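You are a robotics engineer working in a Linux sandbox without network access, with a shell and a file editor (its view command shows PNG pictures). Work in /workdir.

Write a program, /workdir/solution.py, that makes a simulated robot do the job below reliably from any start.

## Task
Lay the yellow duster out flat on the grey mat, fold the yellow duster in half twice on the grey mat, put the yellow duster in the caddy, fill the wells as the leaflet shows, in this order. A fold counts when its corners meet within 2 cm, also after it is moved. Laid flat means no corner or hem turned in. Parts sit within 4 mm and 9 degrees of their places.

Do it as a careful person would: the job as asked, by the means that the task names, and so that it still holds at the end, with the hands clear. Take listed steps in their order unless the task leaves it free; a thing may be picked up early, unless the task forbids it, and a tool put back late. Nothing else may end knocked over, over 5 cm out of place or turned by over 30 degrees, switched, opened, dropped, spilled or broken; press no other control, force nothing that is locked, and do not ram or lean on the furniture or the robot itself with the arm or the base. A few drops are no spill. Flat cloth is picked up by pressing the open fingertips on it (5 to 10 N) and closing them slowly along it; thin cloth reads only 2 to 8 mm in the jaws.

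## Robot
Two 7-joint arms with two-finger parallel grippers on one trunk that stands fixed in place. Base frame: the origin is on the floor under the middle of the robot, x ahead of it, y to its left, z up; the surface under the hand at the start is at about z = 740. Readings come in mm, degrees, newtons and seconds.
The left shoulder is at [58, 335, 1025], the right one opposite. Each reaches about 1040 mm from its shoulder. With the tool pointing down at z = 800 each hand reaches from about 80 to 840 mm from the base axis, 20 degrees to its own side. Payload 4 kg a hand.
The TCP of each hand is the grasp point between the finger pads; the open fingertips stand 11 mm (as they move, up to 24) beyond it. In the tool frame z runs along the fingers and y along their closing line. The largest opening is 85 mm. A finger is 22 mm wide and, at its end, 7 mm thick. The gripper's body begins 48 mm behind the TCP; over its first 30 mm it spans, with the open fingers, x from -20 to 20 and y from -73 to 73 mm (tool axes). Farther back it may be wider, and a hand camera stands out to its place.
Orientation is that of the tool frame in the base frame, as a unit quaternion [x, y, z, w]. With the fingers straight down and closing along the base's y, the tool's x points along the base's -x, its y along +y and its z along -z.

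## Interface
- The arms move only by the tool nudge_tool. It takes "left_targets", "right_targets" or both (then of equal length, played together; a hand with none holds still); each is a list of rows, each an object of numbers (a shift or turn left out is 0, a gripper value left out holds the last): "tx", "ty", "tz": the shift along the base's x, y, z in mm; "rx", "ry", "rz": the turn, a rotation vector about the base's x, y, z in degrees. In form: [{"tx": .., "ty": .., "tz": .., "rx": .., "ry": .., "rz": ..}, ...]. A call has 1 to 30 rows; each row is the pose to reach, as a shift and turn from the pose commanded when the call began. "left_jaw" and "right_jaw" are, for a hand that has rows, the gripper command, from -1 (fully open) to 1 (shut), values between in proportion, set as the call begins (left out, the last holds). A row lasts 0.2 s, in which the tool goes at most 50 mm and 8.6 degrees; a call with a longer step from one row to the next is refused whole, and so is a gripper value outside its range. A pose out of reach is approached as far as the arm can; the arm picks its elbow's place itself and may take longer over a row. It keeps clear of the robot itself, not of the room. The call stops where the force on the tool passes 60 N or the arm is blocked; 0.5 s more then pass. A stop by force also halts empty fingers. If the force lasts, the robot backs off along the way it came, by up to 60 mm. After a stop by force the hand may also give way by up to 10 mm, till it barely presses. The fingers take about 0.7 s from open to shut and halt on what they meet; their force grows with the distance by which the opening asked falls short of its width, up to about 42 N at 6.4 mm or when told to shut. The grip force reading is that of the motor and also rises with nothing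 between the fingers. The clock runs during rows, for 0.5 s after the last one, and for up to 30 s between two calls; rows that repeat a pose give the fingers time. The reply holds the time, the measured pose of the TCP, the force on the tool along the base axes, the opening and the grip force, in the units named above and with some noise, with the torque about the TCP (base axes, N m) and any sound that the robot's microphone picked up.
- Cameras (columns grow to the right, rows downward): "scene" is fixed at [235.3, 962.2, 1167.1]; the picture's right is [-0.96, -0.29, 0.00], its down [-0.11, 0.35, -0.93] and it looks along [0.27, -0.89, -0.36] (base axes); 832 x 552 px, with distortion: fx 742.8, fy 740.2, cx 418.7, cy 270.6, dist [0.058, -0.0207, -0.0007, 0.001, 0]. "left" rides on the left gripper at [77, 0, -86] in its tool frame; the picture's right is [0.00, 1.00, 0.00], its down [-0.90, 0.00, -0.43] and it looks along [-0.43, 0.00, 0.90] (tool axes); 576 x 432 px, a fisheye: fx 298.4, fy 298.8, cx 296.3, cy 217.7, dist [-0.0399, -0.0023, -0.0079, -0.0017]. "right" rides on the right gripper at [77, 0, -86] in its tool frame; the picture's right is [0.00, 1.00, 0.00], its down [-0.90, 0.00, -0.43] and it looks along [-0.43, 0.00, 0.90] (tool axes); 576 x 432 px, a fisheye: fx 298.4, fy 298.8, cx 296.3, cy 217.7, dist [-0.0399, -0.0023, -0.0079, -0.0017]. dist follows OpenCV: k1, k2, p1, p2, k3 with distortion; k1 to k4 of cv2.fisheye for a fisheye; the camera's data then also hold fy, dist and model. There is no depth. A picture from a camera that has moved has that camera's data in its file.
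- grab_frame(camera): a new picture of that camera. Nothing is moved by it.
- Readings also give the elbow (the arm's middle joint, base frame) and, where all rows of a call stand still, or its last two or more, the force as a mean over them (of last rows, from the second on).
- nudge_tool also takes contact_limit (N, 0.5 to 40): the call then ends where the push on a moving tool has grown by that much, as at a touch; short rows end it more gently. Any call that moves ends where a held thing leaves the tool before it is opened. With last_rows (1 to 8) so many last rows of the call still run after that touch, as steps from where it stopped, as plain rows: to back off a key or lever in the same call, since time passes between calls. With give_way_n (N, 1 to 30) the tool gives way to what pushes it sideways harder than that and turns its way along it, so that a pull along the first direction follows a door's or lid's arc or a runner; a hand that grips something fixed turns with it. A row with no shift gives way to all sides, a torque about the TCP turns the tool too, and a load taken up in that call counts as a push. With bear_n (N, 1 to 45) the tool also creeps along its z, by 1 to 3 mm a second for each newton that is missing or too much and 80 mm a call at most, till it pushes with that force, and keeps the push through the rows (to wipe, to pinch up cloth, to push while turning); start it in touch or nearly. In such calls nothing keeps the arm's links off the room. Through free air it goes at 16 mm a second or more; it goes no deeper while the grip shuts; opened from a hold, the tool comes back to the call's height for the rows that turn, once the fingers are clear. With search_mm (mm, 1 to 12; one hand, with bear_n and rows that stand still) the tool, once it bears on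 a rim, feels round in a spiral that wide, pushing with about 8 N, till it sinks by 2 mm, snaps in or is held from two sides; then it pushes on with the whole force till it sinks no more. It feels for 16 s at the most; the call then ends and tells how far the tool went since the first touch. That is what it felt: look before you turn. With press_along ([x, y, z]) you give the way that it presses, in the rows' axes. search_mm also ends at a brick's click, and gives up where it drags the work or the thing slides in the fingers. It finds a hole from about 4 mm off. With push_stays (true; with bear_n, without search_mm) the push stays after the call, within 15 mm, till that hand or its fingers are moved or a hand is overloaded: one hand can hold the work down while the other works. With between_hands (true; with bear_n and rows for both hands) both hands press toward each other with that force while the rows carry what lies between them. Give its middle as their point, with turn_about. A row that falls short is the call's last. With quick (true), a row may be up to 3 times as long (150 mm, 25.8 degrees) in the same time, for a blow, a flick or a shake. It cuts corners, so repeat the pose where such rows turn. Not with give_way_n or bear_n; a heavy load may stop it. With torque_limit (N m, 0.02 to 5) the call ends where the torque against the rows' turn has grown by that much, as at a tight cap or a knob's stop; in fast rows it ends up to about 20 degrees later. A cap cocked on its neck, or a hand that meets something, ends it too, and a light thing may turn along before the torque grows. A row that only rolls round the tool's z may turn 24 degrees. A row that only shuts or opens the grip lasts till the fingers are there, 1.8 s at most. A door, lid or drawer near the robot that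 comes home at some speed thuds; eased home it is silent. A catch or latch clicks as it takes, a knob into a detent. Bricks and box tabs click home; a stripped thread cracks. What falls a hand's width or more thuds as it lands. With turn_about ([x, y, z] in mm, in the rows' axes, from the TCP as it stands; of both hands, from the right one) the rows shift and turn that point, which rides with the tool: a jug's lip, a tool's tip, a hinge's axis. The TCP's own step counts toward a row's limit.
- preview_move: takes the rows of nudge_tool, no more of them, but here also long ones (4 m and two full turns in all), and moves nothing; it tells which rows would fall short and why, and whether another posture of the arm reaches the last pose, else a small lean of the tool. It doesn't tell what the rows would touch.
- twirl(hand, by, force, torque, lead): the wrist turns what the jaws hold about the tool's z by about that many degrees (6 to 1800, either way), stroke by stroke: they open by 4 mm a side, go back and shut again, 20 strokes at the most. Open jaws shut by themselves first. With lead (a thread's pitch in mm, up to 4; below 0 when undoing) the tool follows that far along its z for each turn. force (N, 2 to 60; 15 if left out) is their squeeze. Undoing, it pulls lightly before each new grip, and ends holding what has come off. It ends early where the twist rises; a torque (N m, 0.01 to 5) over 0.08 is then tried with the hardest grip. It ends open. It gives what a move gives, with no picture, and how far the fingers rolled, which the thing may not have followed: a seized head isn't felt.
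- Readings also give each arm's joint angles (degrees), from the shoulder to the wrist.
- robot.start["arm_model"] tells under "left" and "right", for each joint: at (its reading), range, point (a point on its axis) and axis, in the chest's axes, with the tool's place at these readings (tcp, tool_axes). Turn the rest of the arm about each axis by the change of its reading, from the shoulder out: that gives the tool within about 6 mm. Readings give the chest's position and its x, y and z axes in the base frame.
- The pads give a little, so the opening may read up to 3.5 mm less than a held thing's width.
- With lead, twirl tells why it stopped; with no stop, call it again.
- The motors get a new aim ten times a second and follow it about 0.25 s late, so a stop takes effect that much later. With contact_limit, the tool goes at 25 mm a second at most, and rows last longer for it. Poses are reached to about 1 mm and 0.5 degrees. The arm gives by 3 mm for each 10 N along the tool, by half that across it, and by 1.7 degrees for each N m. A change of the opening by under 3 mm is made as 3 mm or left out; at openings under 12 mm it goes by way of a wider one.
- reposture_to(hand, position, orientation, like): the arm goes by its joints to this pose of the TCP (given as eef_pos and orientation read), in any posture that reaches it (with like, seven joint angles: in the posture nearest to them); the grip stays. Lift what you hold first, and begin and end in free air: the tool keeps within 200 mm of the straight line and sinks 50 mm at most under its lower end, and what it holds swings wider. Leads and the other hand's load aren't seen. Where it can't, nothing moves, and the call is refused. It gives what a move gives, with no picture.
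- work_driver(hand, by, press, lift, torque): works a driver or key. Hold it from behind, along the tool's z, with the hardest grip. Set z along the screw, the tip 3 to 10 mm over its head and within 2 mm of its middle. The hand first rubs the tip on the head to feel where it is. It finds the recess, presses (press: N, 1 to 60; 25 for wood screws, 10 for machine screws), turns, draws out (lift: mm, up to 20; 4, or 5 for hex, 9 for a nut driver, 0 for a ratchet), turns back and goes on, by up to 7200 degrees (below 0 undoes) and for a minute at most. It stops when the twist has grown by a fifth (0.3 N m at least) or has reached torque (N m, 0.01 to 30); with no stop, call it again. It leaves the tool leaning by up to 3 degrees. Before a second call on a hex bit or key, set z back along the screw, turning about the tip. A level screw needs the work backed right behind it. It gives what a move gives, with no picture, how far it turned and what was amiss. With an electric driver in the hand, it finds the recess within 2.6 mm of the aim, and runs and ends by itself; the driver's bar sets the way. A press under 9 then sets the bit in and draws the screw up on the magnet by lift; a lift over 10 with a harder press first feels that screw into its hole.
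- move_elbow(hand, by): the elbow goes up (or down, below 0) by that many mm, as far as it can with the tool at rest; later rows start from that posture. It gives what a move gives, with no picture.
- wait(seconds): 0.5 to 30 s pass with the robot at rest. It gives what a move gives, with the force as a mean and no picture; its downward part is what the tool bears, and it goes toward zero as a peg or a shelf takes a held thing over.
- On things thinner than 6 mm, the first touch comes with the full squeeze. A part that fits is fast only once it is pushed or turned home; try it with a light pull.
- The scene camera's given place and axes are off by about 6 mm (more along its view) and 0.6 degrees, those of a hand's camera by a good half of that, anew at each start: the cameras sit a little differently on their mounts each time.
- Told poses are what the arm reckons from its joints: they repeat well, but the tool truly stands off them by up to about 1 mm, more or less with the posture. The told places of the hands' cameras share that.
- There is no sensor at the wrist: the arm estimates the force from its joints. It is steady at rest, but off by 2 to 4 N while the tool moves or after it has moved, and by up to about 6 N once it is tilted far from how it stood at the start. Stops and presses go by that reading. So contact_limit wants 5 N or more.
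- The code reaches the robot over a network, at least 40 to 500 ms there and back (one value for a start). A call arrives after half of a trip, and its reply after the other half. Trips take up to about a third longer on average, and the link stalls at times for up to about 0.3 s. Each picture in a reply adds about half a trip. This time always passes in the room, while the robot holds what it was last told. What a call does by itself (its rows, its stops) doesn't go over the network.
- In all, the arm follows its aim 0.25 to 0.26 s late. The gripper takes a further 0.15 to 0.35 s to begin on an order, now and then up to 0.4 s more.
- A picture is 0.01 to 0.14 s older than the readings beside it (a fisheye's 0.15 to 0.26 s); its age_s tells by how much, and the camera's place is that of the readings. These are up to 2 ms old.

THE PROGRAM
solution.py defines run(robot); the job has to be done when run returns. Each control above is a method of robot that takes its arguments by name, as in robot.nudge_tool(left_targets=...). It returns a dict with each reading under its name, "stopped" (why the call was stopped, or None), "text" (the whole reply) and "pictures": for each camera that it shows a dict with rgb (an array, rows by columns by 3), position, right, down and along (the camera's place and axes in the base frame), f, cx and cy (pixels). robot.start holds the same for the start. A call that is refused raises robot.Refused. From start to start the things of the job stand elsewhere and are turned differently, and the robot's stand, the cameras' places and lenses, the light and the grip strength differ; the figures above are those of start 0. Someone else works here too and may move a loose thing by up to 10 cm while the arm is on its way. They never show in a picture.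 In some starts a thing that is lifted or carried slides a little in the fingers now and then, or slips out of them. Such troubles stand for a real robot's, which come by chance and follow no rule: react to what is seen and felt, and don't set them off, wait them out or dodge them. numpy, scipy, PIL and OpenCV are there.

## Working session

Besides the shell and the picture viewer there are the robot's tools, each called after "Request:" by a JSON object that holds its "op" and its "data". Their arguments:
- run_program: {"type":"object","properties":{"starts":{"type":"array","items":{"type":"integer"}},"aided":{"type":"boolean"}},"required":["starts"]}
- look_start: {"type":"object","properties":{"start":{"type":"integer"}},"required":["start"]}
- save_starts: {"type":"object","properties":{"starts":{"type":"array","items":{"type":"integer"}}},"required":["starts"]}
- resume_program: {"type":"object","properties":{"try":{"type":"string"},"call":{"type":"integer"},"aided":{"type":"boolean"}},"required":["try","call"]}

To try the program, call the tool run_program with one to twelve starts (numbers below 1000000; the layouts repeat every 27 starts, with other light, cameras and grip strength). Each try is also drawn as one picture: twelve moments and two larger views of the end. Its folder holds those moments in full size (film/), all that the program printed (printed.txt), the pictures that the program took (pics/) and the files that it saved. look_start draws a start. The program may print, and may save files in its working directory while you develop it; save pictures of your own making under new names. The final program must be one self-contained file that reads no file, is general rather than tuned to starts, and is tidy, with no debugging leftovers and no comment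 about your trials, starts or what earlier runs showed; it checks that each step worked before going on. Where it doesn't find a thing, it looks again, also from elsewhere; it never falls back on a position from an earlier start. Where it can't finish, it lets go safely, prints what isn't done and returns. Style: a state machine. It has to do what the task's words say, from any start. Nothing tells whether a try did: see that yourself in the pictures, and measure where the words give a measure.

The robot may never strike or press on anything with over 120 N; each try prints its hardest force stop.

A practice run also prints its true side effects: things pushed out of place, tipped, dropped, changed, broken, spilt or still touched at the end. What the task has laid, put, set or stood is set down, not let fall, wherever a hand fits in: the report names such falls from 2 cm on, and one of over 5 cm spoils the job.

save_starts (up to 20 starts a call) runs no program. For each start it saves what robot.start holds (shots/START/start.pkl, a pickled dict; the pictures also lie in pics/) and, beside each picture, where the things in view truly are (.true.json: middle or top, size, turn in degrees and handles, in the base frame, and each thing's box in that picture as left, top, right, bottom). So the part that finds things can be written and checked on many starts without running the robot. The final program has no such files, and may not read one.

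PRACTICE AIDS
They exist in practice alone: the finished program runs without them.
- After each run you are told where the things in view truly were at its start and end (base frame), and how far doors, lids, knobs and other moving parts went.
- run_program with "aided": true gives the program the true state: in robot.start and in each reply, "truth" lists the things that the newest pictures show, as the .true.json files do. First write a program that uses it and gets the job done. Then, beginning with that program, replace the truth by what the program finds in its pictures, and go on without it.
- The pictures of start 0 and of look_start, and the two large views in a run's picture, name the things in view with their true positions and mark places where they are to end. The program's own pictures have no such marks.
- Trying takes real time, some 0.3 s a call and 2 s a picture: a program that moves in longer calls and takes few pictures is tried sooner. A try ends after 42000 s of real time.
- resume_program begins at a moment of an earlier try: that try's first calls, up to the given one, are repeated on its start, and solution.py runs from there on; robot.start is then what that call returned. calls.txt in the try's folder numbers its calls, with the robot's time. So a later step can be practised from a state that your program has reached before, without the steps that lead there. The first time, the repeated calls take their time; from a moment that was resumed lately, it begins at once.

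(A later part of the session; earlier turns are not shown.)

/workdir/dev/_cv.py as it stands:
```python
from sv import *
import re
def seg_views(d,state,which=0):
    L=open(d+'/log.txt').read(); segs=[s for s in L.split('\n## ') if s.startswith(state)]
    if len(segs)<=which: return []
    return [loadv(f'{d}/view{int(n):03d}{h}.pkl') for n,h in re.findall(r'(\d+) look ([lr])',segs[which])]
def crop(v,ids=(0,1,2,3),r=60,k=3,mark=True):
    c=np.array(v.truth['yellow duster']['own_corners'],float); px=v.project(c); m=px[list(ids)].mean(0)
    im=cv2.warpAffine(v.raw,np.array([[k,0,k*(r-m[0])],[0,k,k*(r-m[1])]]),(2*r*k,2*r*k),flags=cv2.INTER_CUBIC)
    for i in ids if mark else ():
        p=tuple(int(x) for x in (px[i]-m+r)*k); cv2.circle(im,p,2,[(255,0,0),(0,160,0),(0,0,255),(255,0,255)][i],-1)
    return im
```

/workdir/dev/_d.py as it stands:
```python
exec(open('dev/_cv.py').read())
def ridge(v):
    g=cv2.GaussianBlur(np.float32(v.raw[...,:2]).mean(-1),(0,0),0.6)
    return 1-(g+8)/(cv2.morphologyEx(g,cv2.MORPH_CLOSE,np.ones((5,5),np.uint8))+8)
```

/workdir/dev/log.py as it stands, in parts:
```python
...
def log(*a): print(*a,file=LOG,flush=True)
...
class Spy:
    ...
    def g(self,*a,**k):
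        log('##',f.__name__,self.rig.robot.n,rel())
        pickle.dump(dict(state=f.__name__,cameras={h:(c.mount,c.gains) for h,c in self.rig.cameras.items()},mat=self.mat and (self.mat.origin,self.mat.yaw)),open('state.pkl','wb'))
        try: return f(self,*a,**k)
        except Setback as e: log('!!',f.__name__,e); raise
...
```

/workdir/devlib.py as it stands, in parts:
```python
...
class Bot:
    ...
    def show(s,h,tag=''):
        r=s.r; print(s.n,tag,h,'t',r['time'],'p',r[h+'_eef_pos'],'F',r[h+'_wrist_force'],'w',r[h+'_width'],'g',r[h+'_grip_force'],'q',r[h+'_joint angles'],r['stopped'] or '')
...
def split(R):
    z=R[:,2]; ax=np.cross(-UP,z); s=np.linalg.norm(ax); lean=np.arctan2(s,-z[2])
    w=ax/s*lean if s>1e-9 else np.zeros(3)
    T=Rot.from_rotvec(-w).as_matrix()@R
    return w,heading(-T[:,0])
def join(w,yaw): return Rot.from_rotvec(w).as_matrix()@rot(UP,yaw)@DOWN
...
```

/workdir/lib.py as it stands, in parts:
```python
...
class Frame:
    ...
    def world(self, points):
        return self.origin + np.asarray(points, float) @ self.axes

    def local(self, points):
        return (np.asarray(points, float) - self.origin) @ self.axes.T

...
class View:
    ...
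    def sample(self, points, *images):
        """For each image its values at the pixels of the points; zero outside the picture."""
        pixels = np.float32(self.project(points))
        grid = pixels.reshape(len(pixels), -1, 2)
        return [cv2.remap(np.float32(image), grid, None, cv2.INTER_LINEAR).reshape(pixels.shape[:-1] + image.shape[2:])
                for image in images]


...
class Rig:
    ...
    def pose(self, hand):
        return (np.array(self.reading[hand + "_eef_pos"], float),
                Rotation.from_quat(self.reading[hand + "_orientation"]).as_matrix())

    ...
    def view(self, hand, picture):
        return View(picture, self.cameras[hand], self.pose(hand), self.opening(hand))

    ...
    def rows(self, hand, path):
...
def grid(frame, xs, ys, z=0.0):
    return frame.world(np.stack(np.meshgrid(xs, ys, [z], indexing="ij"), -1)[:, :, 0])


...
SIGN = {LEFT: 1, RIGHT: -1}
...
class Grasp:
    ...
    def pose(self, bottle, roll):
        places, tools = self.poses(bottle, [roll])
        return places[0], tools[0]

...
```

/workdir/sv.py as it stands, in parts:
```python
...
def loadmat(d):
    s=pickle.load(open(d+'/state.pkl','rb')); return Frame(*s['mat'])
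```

View /workdir/v/a.png

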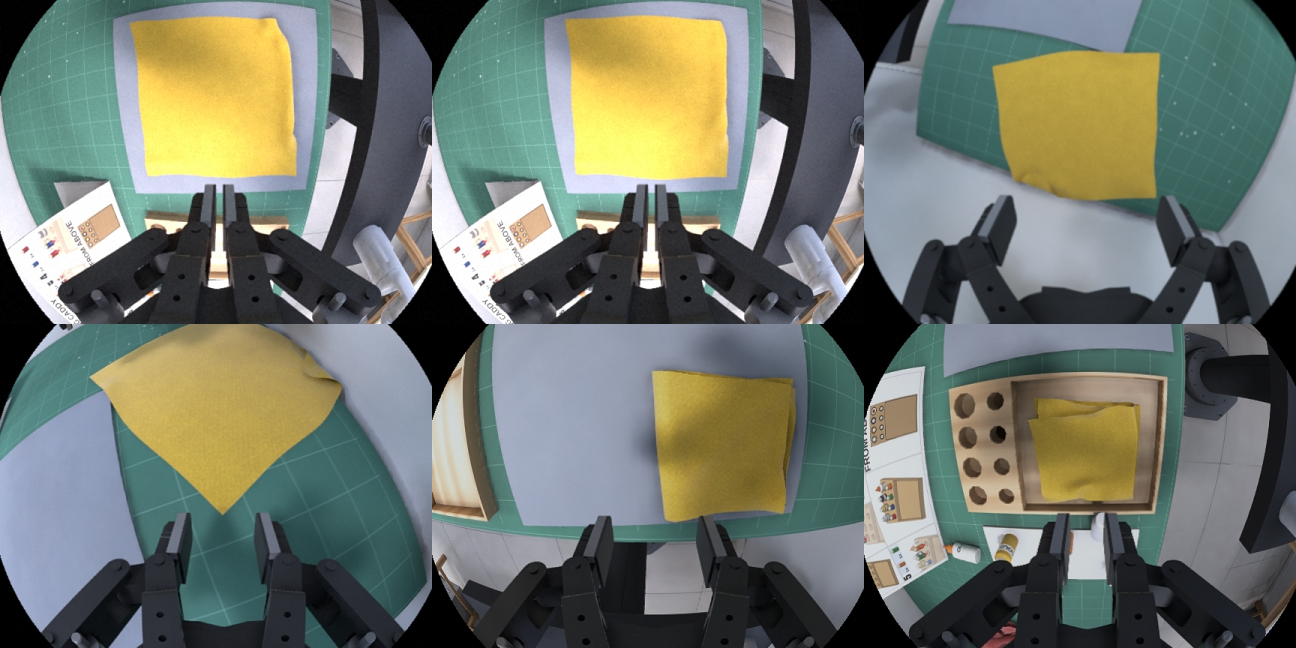

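```bash
cd /workdir; python - <<'E'
import glob,re,numpy as np
for d in sorted(glob.glob('runs/090_*')+glob.glob('runs/097_*')+glob.glob('runs/102_*')):
    L=open(d+'/log.txt').read()
    if '## check_strip' not in L: continue
    s=L[L.index('## check_strip'):]; s=s[:s.index('## fold_twice')] if '## fold_twice' in s else s
    out=[];last=None
    for l in s.split('\n'):
        m=re.search(r'look.*(\[\[.*\]\]) top (\d+)',l)
        if m:
            c=np.array(eval(m[1]))
            if last is None or abs(c-last).max()>1: out.append('%3d,%3d %3d,%3d L%d/%d z%d,%d h%s'%(*(c[0]-c[3])[:2],*(c[1]-c[2])[:2],c[1,1]-c[0,1],c[2,1]-c[3,1],c[0,2],c[1,2],m[2])); last=c
    print(d[5:8],d[-3:],' | '.join(out))
E
```

```text
090 363   4, -8   3, -1 L300/293 z2,3 h14 |  -5, -5  -7,  2 L300/293 z1,5 h15
090 364   5, -4   9, -4 L300/300 z1,1 h14 |   1,  7  -9,  7 L300/300 z2,4 h15 |  -7,  1  -5,  2 L301/300 z2,5 h15
090 365   2,-13   1, -4 L302/293 z1,4 h16 |  -5, -5  -8,  2 L300/293 z2,5 h19
090 366   6, -9   3, -3 L300/294 z2,4 h13 |  -4, -2  -8,  6 L301/293 z3,5 h14
090 367   7, -7   3, -4 L298/295 z1,3 h14 |  -8, -5  -6, -2 L298/295 z2,5 h15 |  -4, -2  -9,  2 L299/295 z1,5 h15
090 368   9,-13   3, -4 L301/292 z1,4 h13 |  -3, -4  -6,  5 L301/292 z2,4 h17 |   0, -1  -8,  8 L301/292 z3,3 h19
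090 369   4,-17   3,-10 L300/293 z1,4 h15 |  -1, -4  -7,  1 L299/294 z2,4 h14 |  -4, -5  -7,  0 L299/294 z2,4 h14
090 370  17, -8   6, -6 L303/301 z1,1 h15 |  -6,  1  -8,  2 L302/301 z2,3 h18 |  -7,  4  -7,  4 L301/301 z2,2 h22
090 371   4,-15   6, -6 L300/291 z1,4 h14 |  -3, -6  -8,  4 L300/290 z5,5 h14
090 372   4, -8   0, -2 L298/292 z2,9 h12 |  -1, -1  -8,  4 L297/292 z2,7 h14
090 373  20,-24   9,-20 L298/294 z1,1 h16 |   3, -8  -6, -3 L298/293 z8,2 h27 |  -5, -5  -8, -2 L297/294 z13,2 h28
090 374   8, -4   4, -3 L300/299 z1,4 h14 |  -9, -1  -7,  1 L301/299 z2,5 h15 |   0,  3  -7,  5 L300/298 z2,4 h14
097 375   5,-10   4, -2 L300/292 z1,4 h13
097 376   7,-14  17,-12 L301/299 z1,2 h27 |   2, -4  -1, -3 L300/299 z2,5 h15
097 377   7, -6   4, -5 L299/298 z2,3 h14 |   0, -6   0, -5 L299/298 z1,4 h13
097 378   2,-13  24,-13 L301/301 z1,2 h23 |   3,  0  -1, -3 L298/301 z2,5 h15
097 379   4,-18   4, -9 L301/292 z1,4 h15 |   3,-10  -1, -2 L300/292 z2,6 h13
097 380  13,-14   5,-11 L301/298 z1,5 h15 |   2, -9   0, -6 L301/298 z1,6 h17
097 381   5, -7   2, -1 L300/294 z3,4 h14
097 382  13, -9   8, -8 L302/301 z1,3 h15 |   3, -6   0, -6 L301/301 z2,4 h17
097 383   5,-10   8, -4 L300/294 z1,4 h14 |   1, -7  -1, -2 L299/294 z2,5 h13
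097 384   3,-18   3,-26 L292/300 z1,4 h34 |   5, -7  -1, -9 L299/301 z2,6 h27
097 385 -25,-20  -2,-22 L297/299 z1,3 h14 |   4, -1  -3, -2 L298/299 z2,4 h17 |  -2, -7  -1, -7 L299/299 z1,4 h14
097 386   3,-13   5, -5 L300/292 z1,4 h14
102 387   5, -7   7, -5 L298/296 z2,4 h14 |  -7,-10   0, -7 L299/296 z2,5 h14
102 388   6,-13   4, -4 L300/291 z2,3 h14 |  -6,-14   0, -5 L300/291 z1,4 h14
102 389   7, -6   5, -3 L300/297 z2,3 h14 |  -8,-11   1, -8 L300/297 z1,4 h14
102 390   5,-13   4,  0 L301/288 z2,3 h13 |  -7,-16   0, -4 L300/288 z2,4 h14
102 391   4,-15   7, -6 L302/293 z1,4 h15 |  -6,-14  -1, -7 L301/294 z1,7 h14
102 392   2,-16  10,-11 L301/296 z1,6 h16 |  -3,-10  -2, -6 L300/296 z2,9 h14
102 393   3,-14   4, -4 L299/289 z1,1 h14 |  -5,-14   1, -4 L299/289 z1,2 h11
102 394   2,-15   6,-10 L299/294 z1,4 h15 |  -3,-11   0, -6 L299/294 z2,4 h13
102 396 -15,-21   4,-19 L299/297 z1,3 h15 |   0, -6  -2, -4 L299/297 z1,5 h14 |  -6,-11   0, -8 L300/297 z1,5 h15
102 397   2,-14   4, -8 L300/294 z1,4 h15 |  -4,-12  -2, -6 L300/294 z1,5 h13
102 398  16, -9   3, -5 L301/297 z1,4 h15 | -10,-15   2,-12 L300/297 z2,4 h16 |  -7, -9  -2, -4 L302/297 z4,5 h20
```

```bash
cd /workdir; cat >> dev/_d.py <<'E'
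def strip_views():
    out=[]
    for d in sorted(glob.glob('runs/097_*')+glob.glob('runs/102_*')):
        vs=seg_views(d,'check_strip')
        vs=[v for v in vs if v.pose[1][2,2]>-0.9]
        if vs: mat=loadmat(d)
        out+=[(d[5:8]+d[-4:],mat,v) for v in vs]
    return out
def rect(v,mat,centre,r=45,k=3,z=3,img=None):
    xs=np.arange(-r,r,1/k); g=grid(mat,centre[0]+xs,centre[1]+xs,z)
    return v.sample(g,v.raw if img is None else img)[0]
E
python - <<'E'
exec(open('dev/_d.py').read())
S=strip_views(); print(len(S))
ims=[];lab=[]
for n,mat,v in S:
    if n[-3:] not in ('385','396','398','378','376','390'): continue
    c=mat.local(v.truth['yellow duster']['own_corners']); ids=(1,2) if v.hand=='left' else (0,3)
    m=c[list(ids)].mean(0); im=np.ascontiguousarray(rect(v,mat,m+[-15,-15*SIGN[v.hand],0],r=42,k=2.5))
    for i,col in zip(ids,((255,0,0),(0,0,255))):
        p=(c[i,:2]-m[:2]-[-15,-15*SIGN[v.hand]]+42)*2.5; cv2.circle(im,(int(p[1]),int(p[0])),2,col,-1)
    ims.append(im[::-1,::-1]); lab.append(n[-3:]+v.hand[0])
show(ims,6,1,lab)
E
```

```text
92
```

View /workdir/v/a.png

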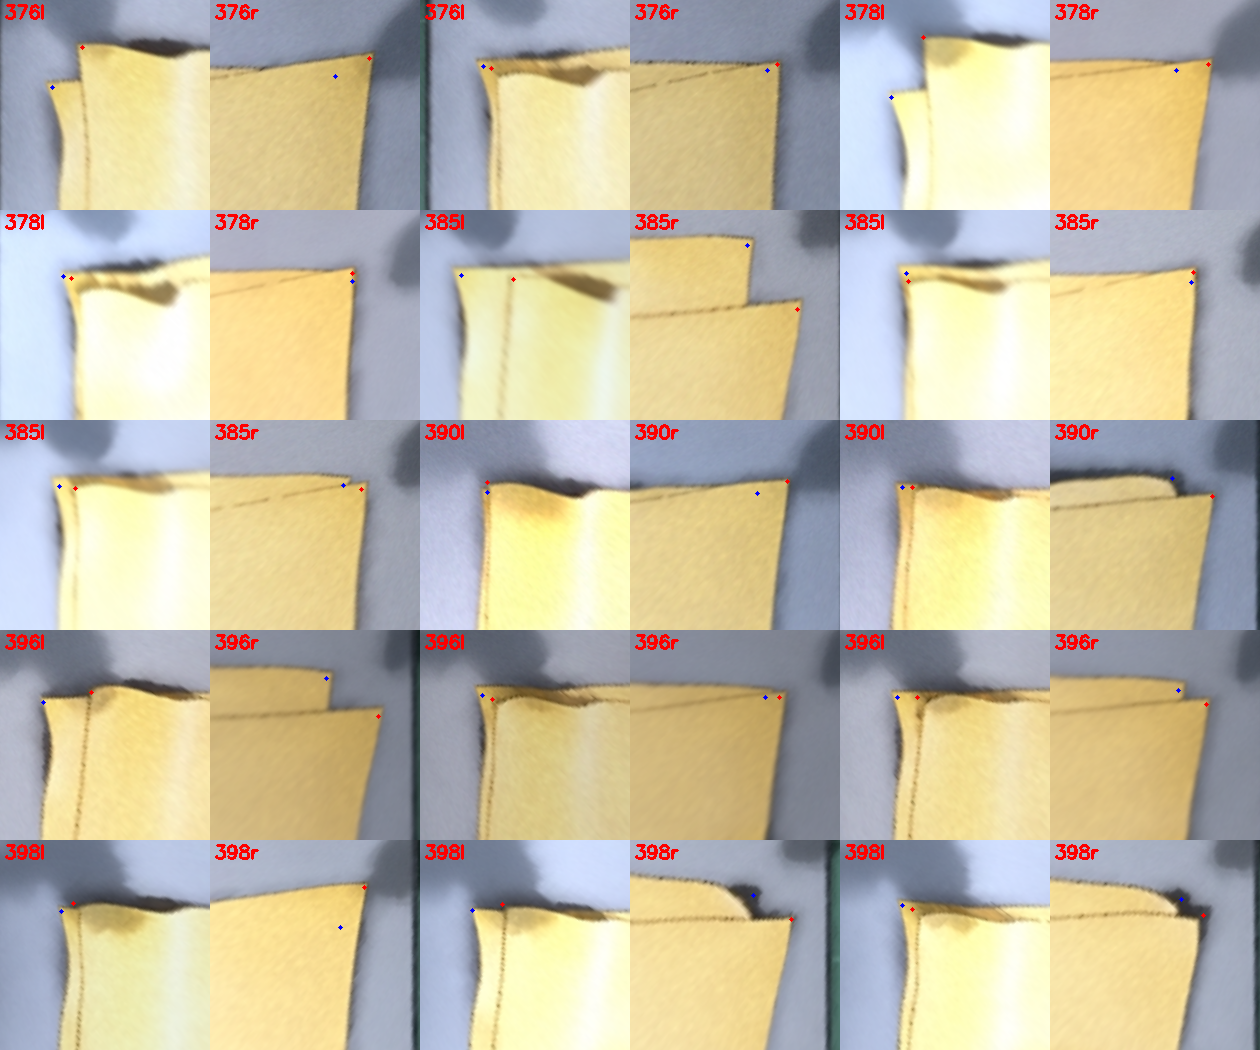

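```bash
cd /workdir; cat > dev/_e.py <<'E'
exec(open('dev/_d.py').read())
def layer_offset(view, mat, corner, out, along):
    grey = cv2.GaussianBlur(np.float32(view.raw[..., :2]).mean(-1), (0, 0), 0.6) + 8
    us, vs = np.arange(-50, 30, 0.5), np.arange(-85, 35, 0.5)
    u, v = np.meshgrid(us, vs, indexing="ij")
    tint, dark = view.sample(mat.world(corner + u[..., None] * out + v[..., None] * along), view.tint,
                             1 - grey / cv2.morphologyEx(grey, cv2.MORPH_CLOSE, np.ones((5, 5), np.uint8)))
    cloth = cv2.morphologyEx(np.uint8((tint[..., 1] < -0.2) & (tint[..., 0] > -0.1)), cv2.MORPH_OPEN, np.ones((5, 5), np.uint8))
    end = v.flat[np.argmax((u + v) - 999 * (cloth == 0))]
    near = (cv2.erode(cloth, np.ones((ER, ER), np.uint8)) > 0) & (v > end - WIN) & (v < end - 3)
    best = 0, 0, 0
    for slope in np.linspace(-0.3, 0.3, 25):
        bins = np.int32(2 * (u + 100 - slope * (v - end)))[near]
        strength = np.bincount(bins, np.minimum(dark[near], 0.12)) / (np.bincount(bins) + 40)
        best = max(best, (strength.max(), strength.argmax() / 2 - 99.75, slope))
    strength, place, slope = best
    beyond = u - place - slope * (v - end)
    lower, upper = (np.argmax(np.where((cloth > 0) & part, u * k + v, -999)) for part, k in ((beyond > 1, 1), ((beyond < -1.5) & (beyond > -5), 0)))
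    return strength, place + slope * (v.flat[upper] - end) - u.flat[lower], v.flat[upper] - v.flat[lower], slope
ER,WIN=7,50
E
python - <<'E'
exec(open('dev/_e.py').read())
S=strip_views(); rows=[]
for n,mat,v in S:
    c=mat.local(v.truth['yellow duster']['own_corners']); L=v.hand=='left'; t,b=(c[1],c[2]) if L else (c[0],c[3])
    out,along=(np.array([0,1.,0]),np.array([1.,0,0])) if L else (np.array([1.,0,0]),np.array([0,-1.,0]))
    guess=np.r_[((t+b)/2)[:2],3]
    s,du,dv,sl=layer_offset(v,mat,guess,out,along)
    rows.append((v.hand[0],round((t-b)@out),n[-3:],round((t-b)@along),'%.3f'%s,round(du),round(dv),round(sl,2)))
for h in 'lr':
    print(h); R=sorted(r for r in rows if r[0]==h)
    for i in range(0,len(R),3): print(' | '.join('%s true %3d,%3d s%s got %3d,%3d'%(r[2],r[1],r[3],r[4],r[5],r[6]) for r in R[i:i+3]))
E
```

```text
l
384 true -26,  3 s0.003 got -31,  6 | 385 true -21, -1 s0.048 got -22,  0 | 396 true -19,  4 s0.077 got -19,  5
376 true -12, 16 s0.055 got -12, 16 | 378 true -12, 24 s0.016 got -13, 22 | 392 true -12, 10 s0.050 got -16,  7
398 true -12,  2 s0.072 got -14,  1 | 380 true -11,  5 s0.044 got -13,  2 | 394 true -10,  5 s0.069 got -10,  4
379 true  -9,  5 s0.055 got -10,  4 | 384 true  -9, -1 s0.027 got  -9,  1 | 382 true  -8,  8 s0.044 got -11,  6
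389 true  -8,  2 s0.035 got -10,  0 | 396 true  -8,  0 s0.075 got -12,  0 | 397 true  -8,  4 s0.034 got  -9,  1
387 true  -7,  0 s0.052 got -10,  0 | 391 true  -7, -2 s0.062 got  -9,  0 | 391 true  -7,  6 s0.051 got -10,  4
380 true  -6,  0 s0.052 got  -8,  0 | 382 true  -6,  0 s0.025 got  -8,  0 | 385 true  -6, -1 s0.033 got  -6,  0
392 true  -6, -1 s0.048 got -13,  0 | 394 true  -6, -1 s0.065 got  -7,  0 | 397 true  -6, -2 s0.050 got  -8,  0
377 true  -5,  0 s0.014 got  -7,  0 | 377 true  -5,  4 s0.008 got  -5,  2 | 386 true  -5,  5 s0.049 got  -8,  2
387 true  -5,  7 s0.039 got  -7,  4 | 388 true  -5,  0 s0.062 got  -6,  0 | 398 true  -5,  3 s0.058 got  -8,  2
383 true  -4,  8 s0.038 got  -6,  5 | 388 true  -4,  4 s0.043 got  -4,  2 | 390 true  -4,  0 s0.044 got  -6,  0
393 true  -4,  1 s0.030 got  -5,  0 | 393 true  -4,  4 s0.029 got  -2,  0 | 396 true  -4, -2 s0.066 got  -8,  0
398 true  -4, -2 s0.055 got  -8, -1 | 376 true  -3, -1 s0.037 got  -7,  0 | 378 true  -3, -1 s0.030 got -44,  4
375 true  -2,  4 s0.050 got  -5,  2 | 381 true  -2,  2 s0.048 got  -4,  0 | 383 true  -2, -1 s0.036 got  -5,  0
389 true  -2,  5 s0.027 got  -5,  4 | 379 true  -1, -1 s0.027 got  -5,  0 | 385 true  -1, -3 s0.021 got -36, -1
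390 true   0,  4 s0.013 got  -1,  2
r
385 true -25, 20 s0.071 got -24, 20 | 396 true -15, 21 s0.064 got -13, 20 | 398 true -10, 15 s0.072 got -10, 22
389 true  -8, 12 s0.074 got  -6, 12 | 387 true  -7, 10 s0.063 got  -5, 10 | 390 true  -7, 16 s0.075 got  -3, 16
398 true  -7,  9 s0.073 got  -4, 12 | 388 true  -6, 14 s0.064 got  -5, 14 | 391 true  -6, 13 s0.066 got  -5, 14
396 true  -6, 11 s0.062 got  -6, 10 | 393 true  -5, 14 s0.068 got  -5, 14 | 392 true  -4, 10 s0.068 got  -3, 10
397 true  -4, 12 s0.069 got  -2, 10 | 394 true  -3, 11 s0.075 got  -1, 10 | 385 true  -2,  7 s0.051 got  -1,  7
377 true   0,  6 s0.056 got   0, 10 | 396 true   0,  6 s0.047 got   0,  8 | 383 true   1,  7 s0.041 got   1, 14
392 true   1, 16 s0.045 got   2, 18 | 376 true   2,  4 s0.051 got   3, 17 | 378 true   2, 13 s0.046 got   2, 22
380 true   2,  9 s0.054 got   0, 17 | 394 true   2, 15 s0.055 got   3, 28 | 397 true   2, 14 s0.045 got   2, 22
378 true   3,  0 s0.029 got   2, 14 | 379 true   3, 10 s0.015 got   4, 30 | 382 true   3,  6 s0.045 got   2, 20
384 true   3, 18 s0.040 got   2, 26 | 386 true   3, 13 s0.043 got   4, 28 | 393 true   3, 14 s0.032 got   3, 28
379 true   4, 18 s0.005 got   9, 44 | 385 true   4,  1 s0.021 got   4, 24 | 391 true   4, 15 s0.015 got   6, 39
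375 true   5, 10 s0.021 got   6, 36 | 381 true   5,  7 s0.016 got   8, 40 | 383 true   5, 10 s0.015 got   4, 32
384 true   5,  7 s0.024 got   3, 28 | 387 true   5,  7 s0.012 got   6, 34 | 390 true   5, 12 s0.021 got   8, 36
388 true   6, 12 s0.009 got -25, -4 | 376 true   7, 14 s0.008 got -33, -4 | 377 true   7,  6 s0.005 got -13, -1
389 true   8,  6 s0.008 got -33, -4 | 380 true  13, 14 s0.007 got -15, -2 | 382 true  13,  9 s0.004 got -15, -3
398 true  16, 10 s0.007 got -33, -5
```

```bash
cd /workdir; sed -i 's/np.float32(view.raw\[..., :2\]).mean(-1)/np.float32(view.raw).mean(-1)/' dev/_e.py; python - <<'E'
exec(open('dev/_e.py').read())
S=strip_views(); rows=[]; ims=[]; lab=[]
for n,mat,v in S:
    c=mat.local(v.truth['yellow duster']['own_corners']); L=v.hand=='left'; t,b=(c[1],c[2]) if L else (c[0],c[3])
    out,along=(np.array([0,1.,0]),np.array([1.,0,0])) if L else (np.array([1.,0,0]),np.array([0,-1.,0]))
    guess=np.r_[((t+b)/2)[:2],2.5]
    s,du,dv,sl=layer_offset(v,mat,guess,out,along)
    rows.append((v.hand[0],round((t-b)@out),n[-3:],round((t-b)@along),'%.3f'%s,round(du),round(dv),round(sl,2)))
    if L and (s<0.02 or abs(du-(t-b)@out)>6): ims.append(rect(v,mat,guess+[-20,-20,0],r=45,k=2.5)[::-1,::-1]); lab.append(n[-3:]+' %.3f %d'%(s,du))
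for h in 'lr':
    print(h); R=sorted(r for r in rows if r[0]==h)
    for i in range(0,len(R),4): print(' | '.join('%s %3d,%3d s%s %3d,%3d'%(r[2],r[1],r[3],r[4][2:],r[5],r[6]) for r in R[i:i+4]))
show(ims,5,1,lab)
E
```

```text
l
384 -26,  3 s002 -31,  6 | 385 -21, -1 s060 -22,  0 | 396 -19,  4 s083 -19,  5 | 376 -12, 16 s064 -11, 16
378 -12, 24 s022 -11, 22 | 392 -12, 10 s059 -16,  6 | 398 -12,  2 s079 -14,  1 | 380 -11,  5 s060 -13,  2
394 -10,  5 s072 -10,  4 | 379  -9,  5 s063 -10,  4 | 384  -9, -1 s035 -10,  1 | 382  -8,  8 s057 -10,  6
389  -8,  2 s048 -11,  0 | 396  -8,  0 s079 -12,  0 | 397  -8,  4 s045  -9,  1 | 387  -7,  0 s057 -10,  0
391  -7, -2 s066  -9,  0 | 391  -7,  6 s058 -10,  4 | 380  -6,  0 s057  -9,  0 | 382  -6,  0 s033  -8,  0
385  -6, -1 s036  -6,  0 | 392  -6, -1 s052 -13,  0 | 394  -6, -1 s070  -7,  0 | 397  -6, -2 s057  -8,  0
377  -5,  0 s018  -7,  0 | 377  -5,  4 s011  -5,  2 | 386  -5,  5 s055  -7,  2 | 387  -5,  7 s044  -7,  4
388  -5,  0 s067  -6,  0 | 398  -5,  3 s066  -8,  2 | 383  -4,  8 s045  -6,  5 | 388  -4,  4 s047  -3,  2
390  -4,  0 s051  -6,  0 | 393  -4,  1 s037  -5,  0 | 393  -4,  4 s037  -2,  0 | 396  -4, -2 s072  -8,  0
398  -4, -2 s061  -8, -1 | 376  -3, -1 s041  -7,  0 | 378  -3, -1 s033 -43,  4 | 375  -2,  4 s056  -5,  2
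381  -2,  2 s056  -4,  0 | 383  -2, -1 s041  -5,  0 | 389  -2,  5 s033  -6,  4 | 379  -1, -1 s031  -4,  0
385  -1, -3 s022 -37, -1 | 390   0,  4 s021  -1,  2
r
385 -25, 20 s078 -24, 20 | 396 -15, 21 s066 -13, 20 | 398 -10, 15 s073 -10, 22 | 389  -8, 12 s077  -6, 12
387  -7, 10 s067  -5, 10 | 390  -7, 16 s076  -3, 16 | 398  -7,  9 s076  -5, 13 | 388  -6, 14 s069  -5, 15
391  -6, 13 s070  -4, 14 | 396  -6, 11 s066  -6, 10 | 393  -5, 14 s070  -5, 14 | 392  -4, 10 s070  -3, 10
397  -4, 12 s074  -3, 11 | 394  -3, 11 s077  -1, 10 | 385  -2,  7 s055  -1,  7 | 377   0,  6 s063  -1,  8
396   0,  6 s052  -1,  6 | 383   1,  7 s049   1, 14 | 392   1, 16 s053   2, 18 | 376   2,  4 s055   3, 17
378   2, 13 s050   2, 22 | 380   2,  9 s060   0, 16 | 394   2, 15 s056   3, 28 | 397   2, 14 s052   2, 22
378   3,  0 s034   2, 16 | 379   3, 10 s021   4, 30 | 382   3,  6 s050   1, 18 | 384   3, 18 s051   1, 24
386   3, 13 s048   3, 27 | 393   3, 14 s036   2, 26 | 379   4, 18 s007   6, 42 | 385   4,  1 s025   4, 24
391   4, 15 s020  -1,  0 | 375   5, 10 s026   5, 36 | 381   5,  7 s019   7, 34 | 383   5, 10 s021   6, 36
384   5,  7 s029   3, 28 | 387   5,  7 s017   6, 34 | 390   5, 12 s025   8, 36 | 388   6, 12 s010 -25, -4
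376   7, 14 s009 -15, -2 | 377   7,  6 s006 -13, -1 | 389   8,  6 s009 -15, -2 | 380  13, 14 s007 -16, -2
382  13,  9 s004 -34, -6 | 398  16, 10 s008 -33, -5
```

View /workdir/v/a.png

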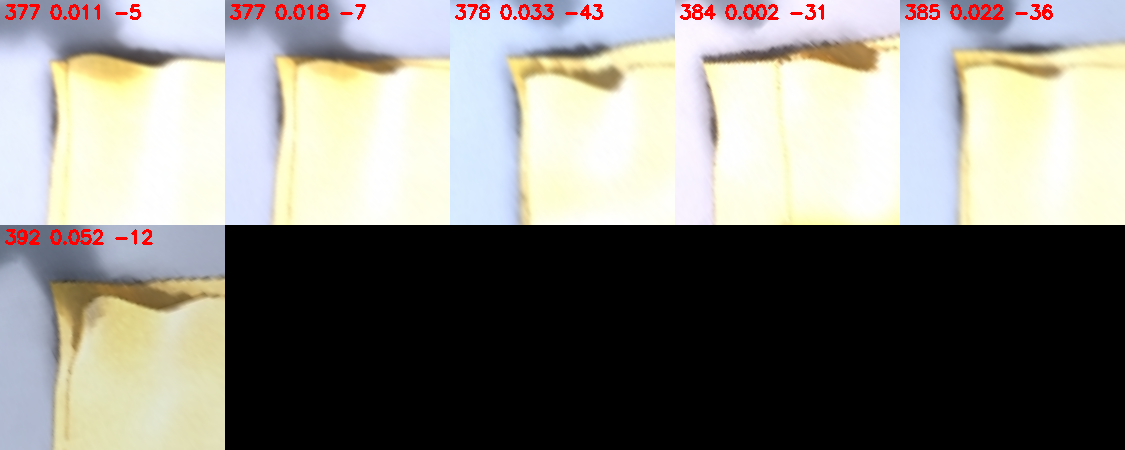

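```bash
cd /workdir; cat > dev/_e.py <<'E'
exec(open('dev/_d.py').read())
def layer_offset(view, mat, corner, out, along):
    light = cv2.GaussianBlur(np.float32(view.raw), (0, 0), 0.6) + 8
    lines = 1 - light / cv2.morphologyEx(light, cv2.MORPH_CLOSE, np.ones((5, 5), np.uint8))
    u, v = np.meshgrid(np.arange(-50, 30, 0.5), np.arange(-85, 35, 0.5), indexing="ij")
    tint, raw, dark = view.sample(mat.world(corner + u[..., None] * out + v[..., None] * along), view.tint, view.raw, lines)
    glaring = (raw[..., :2].min(-1) > 250) & (raw[..., 0] >= raw[..., 2])
    dark = np.where(glaring, dark[..., 2], dark.mean(-1))
    cloth = cv2.morphologyEx(np.uint8((tint[..., 1] < -0.2) & (tint[..., 0] > -0.1) | glaring), cv2.MORPH_OPEN, np.ones((5, 5), np.uint8))
    end = v.flat[np.argmax((u + v) - 999 * (cloth == 0))]
    near = (cv2.erode(cloth, np.ones((ER, ER), np.uint8)) > 0) & (v > end - WIN) & (v < end - 3)
    best = 0, 0, 0
    for slope in np.linspace(-0.3, 0.3, 25):
        bins = np.int32(2 * (u + 100 - slope * (v - end)))[near]
        strength = np.bincount(bins, np.minimum(dark[near], CAP)) / (np.bincount(bins) + 40)
        best = max(best, (strength.max(), strength.argmax() / 2 - 99.75, slope))
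    strength, place, slope = best
    beyond = u - place - slope * (v - end)
    lower, upper = (np.argmax(np.where((cloth > 0) & part, u * k + v, -999)) for part, k in ((beyond > 1, 1), ((beyond < -1.5) & (beyond > -5), 0)))
    return strength, place + slope * (v.flat[upper] - end) - u.flat[lower], v.flat[upper] - v.flat[lower], slope
ER,WIN,CAP=7,50,0.07
E
python - <<'E'
exec(open('dev/_e.py').read())
S=strip_views(); rows=[]; ims=[]; lab=[]
for n,mat,v in S:
    c=mat.local(v.truth['yellow duster']['own_corners']); L=v.hand=='left'; t,b=(c[1],c[2]) if L else (c[0],c[3])
    out,along=(np.array([0,1.,0]),np.array([1.,0,0])) if L else (np.array([1.,0,0]),np.array([0,-1.,0]))
    guess=np.r_[((t+b)/2)[:2],2.5]
    s,du,dv,sl=layer_offset(v,mat,guess,out,along)
    rows.append((v.hand[0],round((t-b)@out),n[-3:],round((t-b)@along),'%.3f'%s,round(du),round(dv),round(sl,2)))
for h in 'lr':
    print(h); R=sorted(r for r in rows if r[0]==h)
    for i in range(0,len(R),4): print(' | '.join('%s %3d,%3d s%s %3d,%3d'%(r[2],r[1],r[3],r[4][2:],r[5],r[6]) for r in R[i:i+4]))
E
```

```text
l
384 -26,  3 s036 -26,  3 | 385 -21, -1 s048 -22,  0 | 396 -19,  4 s049 -19,  4 | 376 -12, 16 s044 -11, 16
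378 -12, 24 s031 -11, 22 | 392 -12, 10 s045 -16,  6 | 398 -12,  2 s049 -14,  1 | 380 -11,  5 s046 -12,  2
394 -10,  5 s049 -10,  4 | 379  -9,  5 s044 -10,  4 | 384  -9, -1 s023 -10,  1 | 382  -8,  8 s048 -11,  6
389  -8,  2 s045 -10,  0 | 396  -8,  0 s049 -13,  0 | 397  -8,  4 s043 -10,  1 | 387  -7,  0 s046 -10,  0
391  -7, -2 s044  -8,  0 | 391  -7,  6 s040 -10,  4 | 380  -6,  0 s040  -9,  0 | 382  -6,  0 s040  -9,  0
385  -6, -1 s033  -8,  0 | 392  -6, -1 s037 -13,  0 | 394  -6, -1 s049  -8,  0 | 397  -6, -2 s044  -9,  0
377  -5,  0 s031  -7,  0 | 377  -5,  4 s033  -6,  3 | 386  -5,  5 s044  -8,  3 | 387  -5,  7 s041  -7,  4
388  -5,  0 s045  -7,  0 | 398  -5,  3 s048  -7,  2 | 383  -4,  8 s041  -6,  5 | 388  -4,  4 s037  -4,  2
390  -4,  0 s045  -6,  0 | 393  -4,  1 s030  -6,  0 | 393  -4,  4 s035  -1,  0 | 396  -4, -2 s048  -8,  0
398  -4, -2 s047  -7, -1 | 376  -3, -1 s037  -6,  0 | 378  -3, -1 s021  -4,  0 | 375  -2,  4 s045  -5,  2
381  -2,  2 s046  -4,  0 | 383  -2, -1 s036  -5,  0 | 389  -2,  5 s035  -6,  4 | 379  -1, -1 s031  -4,  0
385  -1, -3 s017  -3,  0 | 390   0,  4 s034  -3,  2
r
385 -25, 20 s049 -24, 20 | 396 -15, 21 s041 -14, 20 | 398 -10, 15 s044 -11, 22 | 389  -8, 12 s045  -6, 12
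387  -7, 10 s046  -6, 10 | 390  -7, 16 s045   0, 12 | 398  -7,  9 s047  -1,  7 | 388  -6, 14 s045  -6, 15
391  -6, 13 s045  -4, 14 | 396  -6, 11 s046  -7, 10 | 393  -5, 14 s044  -4, 14 | 392  -4, 10 s047  -3, 10
397  -4, 12 s046  -3, 11 | 394  -3, 11 s046  -2, 10 | 385  -2,  7 s042  -1,  7 | 377   0,  6 s046  -1,  8
396   0,  6 s046   0,  6 | 383   1,  7 s042   1, 14 | 392   1, 16 s041   2, 18 | 376   2,  4 s039   2, 14
378   2, 13 s040   1, 18 | 380   2,  9 s043   0, 16 | 394   2, 15 s036   2, 26 | 397   2, 14 s037   2, 22
378   3,  0 s034   2, 16 | 379   3, 10 s027   3, 28 | 382   3,  6 s041   1, 18 | 384   3, 18 s038   1, 24
386   3, 13 s036   3, 26 | 393   3, 14 s036   2, 26 | 379   4, 18 s013  -1,  2 | 385   4,  1 s025   3, 22
391   4, 15 s025  -1,  0 | 375   5, 10 s028   3, 30 | 381   5,  7 s019   1, 18 | 383   5, 10 s025   3, 30
384   5,  7 s029   2, 26 | 387   5,  7 s024   3, 28 | 390   5, 12 s023   3, 28 | 388   6, 12 s011  -4,  0
376   7, 14 s009 -15, -2 | 377   7,  6 s009   0, 13 | 389   8,  6 s010  -4,  0 | 380  13, 14 s007  -4,  0
382  13,  9 s004  -3,  0 | 398  16, 10 s008 -33, -5
```

```bash
cd /workdir; python - <<'E'
exec(open('dev/_d.py').read())
rows=[]
for d in sorted(glob.glob('runs/0[789]*')+glob.glob('runs/10*')):
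    try: L=open(d+'/log.txt').read()
    except: continue
    if '## lay_flat' not in L or int(d[5:8])<74: continue
    seg=[s for s in L.split('\n## ') if s.startswith('lay_flat')][0]
    try: vs=seg_views(d,'lay_flat')
    except: continue
    parts=re.split(r'\n\d+ look [lr].*',seg)[1:]
    for v,p in zip(vs,parts):
        h=v.hand[0]; w=re.findall(r'nudge t\d+ %s p\S+ \S+ \S+ F\[\S+ \S+ (\S+)\] w(\S+) g(\d+)'%h,p)
        k=next((i for i,x in enumerate(w) if float(x[1])<12),None)
        if k is None: continue
        rows.append((h,round(np.degrees(np.arccos(-v.pose[1][2,2]))),float(w[k][1]),int(w[k-1][0]),d[5:8]+d[-4:]))
for h in 'lr':
    R=[r for r in rows if r[0]==h]
    for lo,hi in ((0,15),(15,25),(25,32),(32,38),(38,44),(44,60)):
        print(h,lo,hi,sorted(r[2] for r in R if lo<=r[1]<hi))
print([r for r in rows if r[2]<1.2])
E
```

```text
l 0 15 [1.9, 1.9, 2.0, 2.0, 2.0, 2.0, 2.0, 2.0, 2.1, 2.1, 2.1, 2.4, 2.4, 2.4, 2.4, 2.5, 2.7, 2.7, 2.8, 2.8, 3.1, 3.2, 3.2, 3.2, 3.2, 3.2, 3.2, 3.9]
l 15 25 [2.0, 2.1, 2.3, 2.3, 2.4, 2.9]
l 25 32 [1.9, 1.9, 2.0, 2.0, 2.0, 2.1, 2.3, 2.3, 2.4, 2.4, 2.4, 2.5, 2.7, 2.9]
l 32 38 [2.0, 2.4, 2.4, 2.7, 2.8, 2.9, 2.9]
l 38 44 [1.6, 1.9, 2.0, 2.0, 2.1, 2.3, 2.3, 2.4, 2.4, 2.4, 2.4, 2.4, 2.5, 2.6, 2.7, 2.8, 2.8, 2.9, 2.9, 3.2, 3.2, 3.2, 3.2, 3.6]
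l 44 60 [0.0, 1.7, 1.9, 2.0, 2.0, 2.0, 2.0, 2.0, 2.0, 2.2, 2.3, 2.3, 2.3, 2.3, 2.3, 2.3, 2.4, 2.4, 2.4, 2.4, 2.4, 2.4, 2.9, 3.2, 3.2]
r 0 15 [1.3, 1.9, 1.9, 1.9, 1.9, 1.9, 1.9, 1.9, 2.0, 2.0, 2.0, 2.0, 2.0, 2.0, 2.0, 2.0, 2.0, 2.0, 2.0, 2.0, 2.0, 2.0, 2.0, 2.0, 2.0, 2.0, 2.0, 2.0, 2.1, 2.1, 2.1, 2.1, 2.1, 2.1, 2.1, 2.1, 2.1, 2.1, 2.3, 2.3, 2.3, 2.3, 2.3, 2.4, 2.4, 2.4, 2.4, 2.4, 2.5, 2.5, 2.5, 2.6, 2.9, 2.9, 2.9, 2.9, 3.4, 3.4, 3.6, 4.0, 4.0, 4.0, 4.0, 4.1, 4.1, 4.1, 4.3, 4.3, 4.4, 4.4, 4.4, 4.4, 4.5, 4.8, 4.8, 4.8, 4.8]
r 15 25 [1.6, 2.0, 2.0, 2.1, 3.1, 3.7, 3.9, 4.8, 4.8]
r 25 32 [1.6, 1.9, 2.0, 2.0, 2.1, 2.1, 2.8, 3.4, 3.6, 3.7, 4.0]
r 32 38 [2.7, 2.8, 3.2]
r 38 44 [2.4, 3.5, 4.1]
r 44 60 []
[('l', 48, 0.0, 6, '102t395')]
```

```bash
cd /workdir; for d in runs/102_*; do sed -n '/#> grip/,/## check_packet/p' $d/log.txt | grep nudge | head -2 | tail -1 | cut -c1-110; done; cat dev/_smoke.py; grep -h "## stow\|## check_stowed" -A0 runs/102_start39[34]/log.txt | cut -c1-120
```

```text
133 nudge t272 r p[520, -262, 785] F[-2, -1, 2] w4.2 g25 q[-12, 43, -16, 103, -7, 35, 6]  
130 nudge t297 r p[440, -179, 785] F[0, 1, 2] w4.2 g12 q[4, 37, -9, 117, -22, 26, 12]  
133 nudge t276 r p[524, -222, 798] F[1, -4, 1] w5.2 g5 q[-7, 42, -16, 101, -7, 38, 4]  
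265 nudge t562 r p[431, -143, 798] F[1, 0, 1] w3.5 g38 q[11, 35, -7, 117, -25, 27, 8]  
133 nudge t277 r p[499, -127, 786] F[2, 1, -1] w3.5 g31 q[7, 42, -12, 104, -12, 30, -9]  
134 nudge t254 r p[553, -228, 785] F[0, 1, 0] w3.1 g40 q[-7, 46, -14, 95, -8, 40, 6]  
137 nudge t262 r p[360, -192, 798] F[0, -1, 1] w3.7 g41 q[4, 29, -9, 132, -34, 19, 20]  
136 nudge t283 r p[461, -129, 798] F[0, 0, 2] w3.6 g34 q[10, 37, -10, 111, -18, 28, -3]  
138 nudge t297 r p[447, -213, 786] F[0, 2, 1] w2.7 g43 q[-3, 37, -11, 117, -19, 26, 10]  
124 nudge t259 r p[457, -130, 797] F[-1, 0, -1] w4.4 g20 q[10, 37, -10, 112, -17, 27, -4]  
141 nudge t313 r p[442, -100, 797] F[0, 2, 1] w3.2 g32 q[14, 37, -9, 113, -20, 26, -6]  
import sys; sys.path.insert(0,'/workdir/dev')
from sv import *; import lib,mock
def fake(self,views,frame,xs,ys,z=1.0):
    P=np.array(SHAPE,float); o=np.concatenate([np.linspace(a,b,400) for a,b in zip(P,np.roll(P,-1,0))]); o=np.c_[o[:,:2],np.full(len(o),z)]
    self.outline=self.edge=o; self.is_edge=np.ones(len(o),bool); self.frame=frame; self.area=cv2.contourArea(np.float32(o[:,:2]))
    c,s,a=cv2.minAreaRect(np.float32(o[:,:2])); self.centre=np.array([*c,z]); self.yaw=wrap(4*a)/4; self.size=np.ptp(o@toward(self.yaw)),np.ptp(o@toward(self.yaw+90))
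lib.Patch.__init__=fake
box=lambda x0,x1,y0,y1:[[x1,y0],[x1,y1],[x0,y1],[x0,y0]]
for f in surveys():
    T=pickle.load(open(f,'rb'))['truth']; s=int(f.split('start')[1].split('/')[0])%27
    m=mock.Mock(lib,s); j=Job(m); j.mat=tframe(T); out=[]; j.caddy=tframe(T,'caddy',770); j.see_caddy=lambda:None; lib.SEQ=s%2
    for h in HANDS: j.rig.repose(h,(j.mat.at(-80, SIGN[h] * 290, 240), j.mat.tool(180 - SIGN[h] * 50)))
    C=j.mat.local(T['yellow duster']['own_corners']); e=unit(C[1]-C[2]); n=np.cross(e,UP); C[0]=C[1]+n*300; C[3]=C[2]+n*300
    H=np.clip(j.mat.origin[0]-580,0,24)
    for name,SHAPE in (('find_duster',C),('lay_flat',C),('check_flat',box(-148,150,-150,150)),('stretch',box(-148,150,-100,170)),('stretch',box(-148,150,-168,130)),('fold_once',box(-148,150,-150,150)),('check_strip',box(-150-H,-H,-150,150)),('fold_twice',box(-150-H,-H,-150,150)),('check_packet',box(-150,0,-60,90)),('stow',box(-150,0,-60,90)),('check_stowed',C)):
        m.minslack=99
        try: getattr(j,name)()
        except Setback as e: out.append(f'{name}!{e}')
        if m.minslack<0: out.append(f'{name}:{m.minslack:.0f} {m.worst}')
    if out: print(s,*out)
## stow 172 [[6, -156, 1], [5, -157, 5], [4, -153, 10], [3, -147, 1]] top 17 open 0.26
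--
## check_stowed 193 [[24, 263, 4], [22, 268, 8], [21, 272, 14], [20, 269, 3]] top 17 open 0.26
--
## stow 169 [[12, -154, 2], [6, -158, 1], [8, -152, 9], [3, -150, 1]] top 20 open 0.27
--
## check_stowed 190 [[33, 261, 4], [28, 265, 5], [30, 273, 14], [24, 265, 3]] top 18 open 0.27
```

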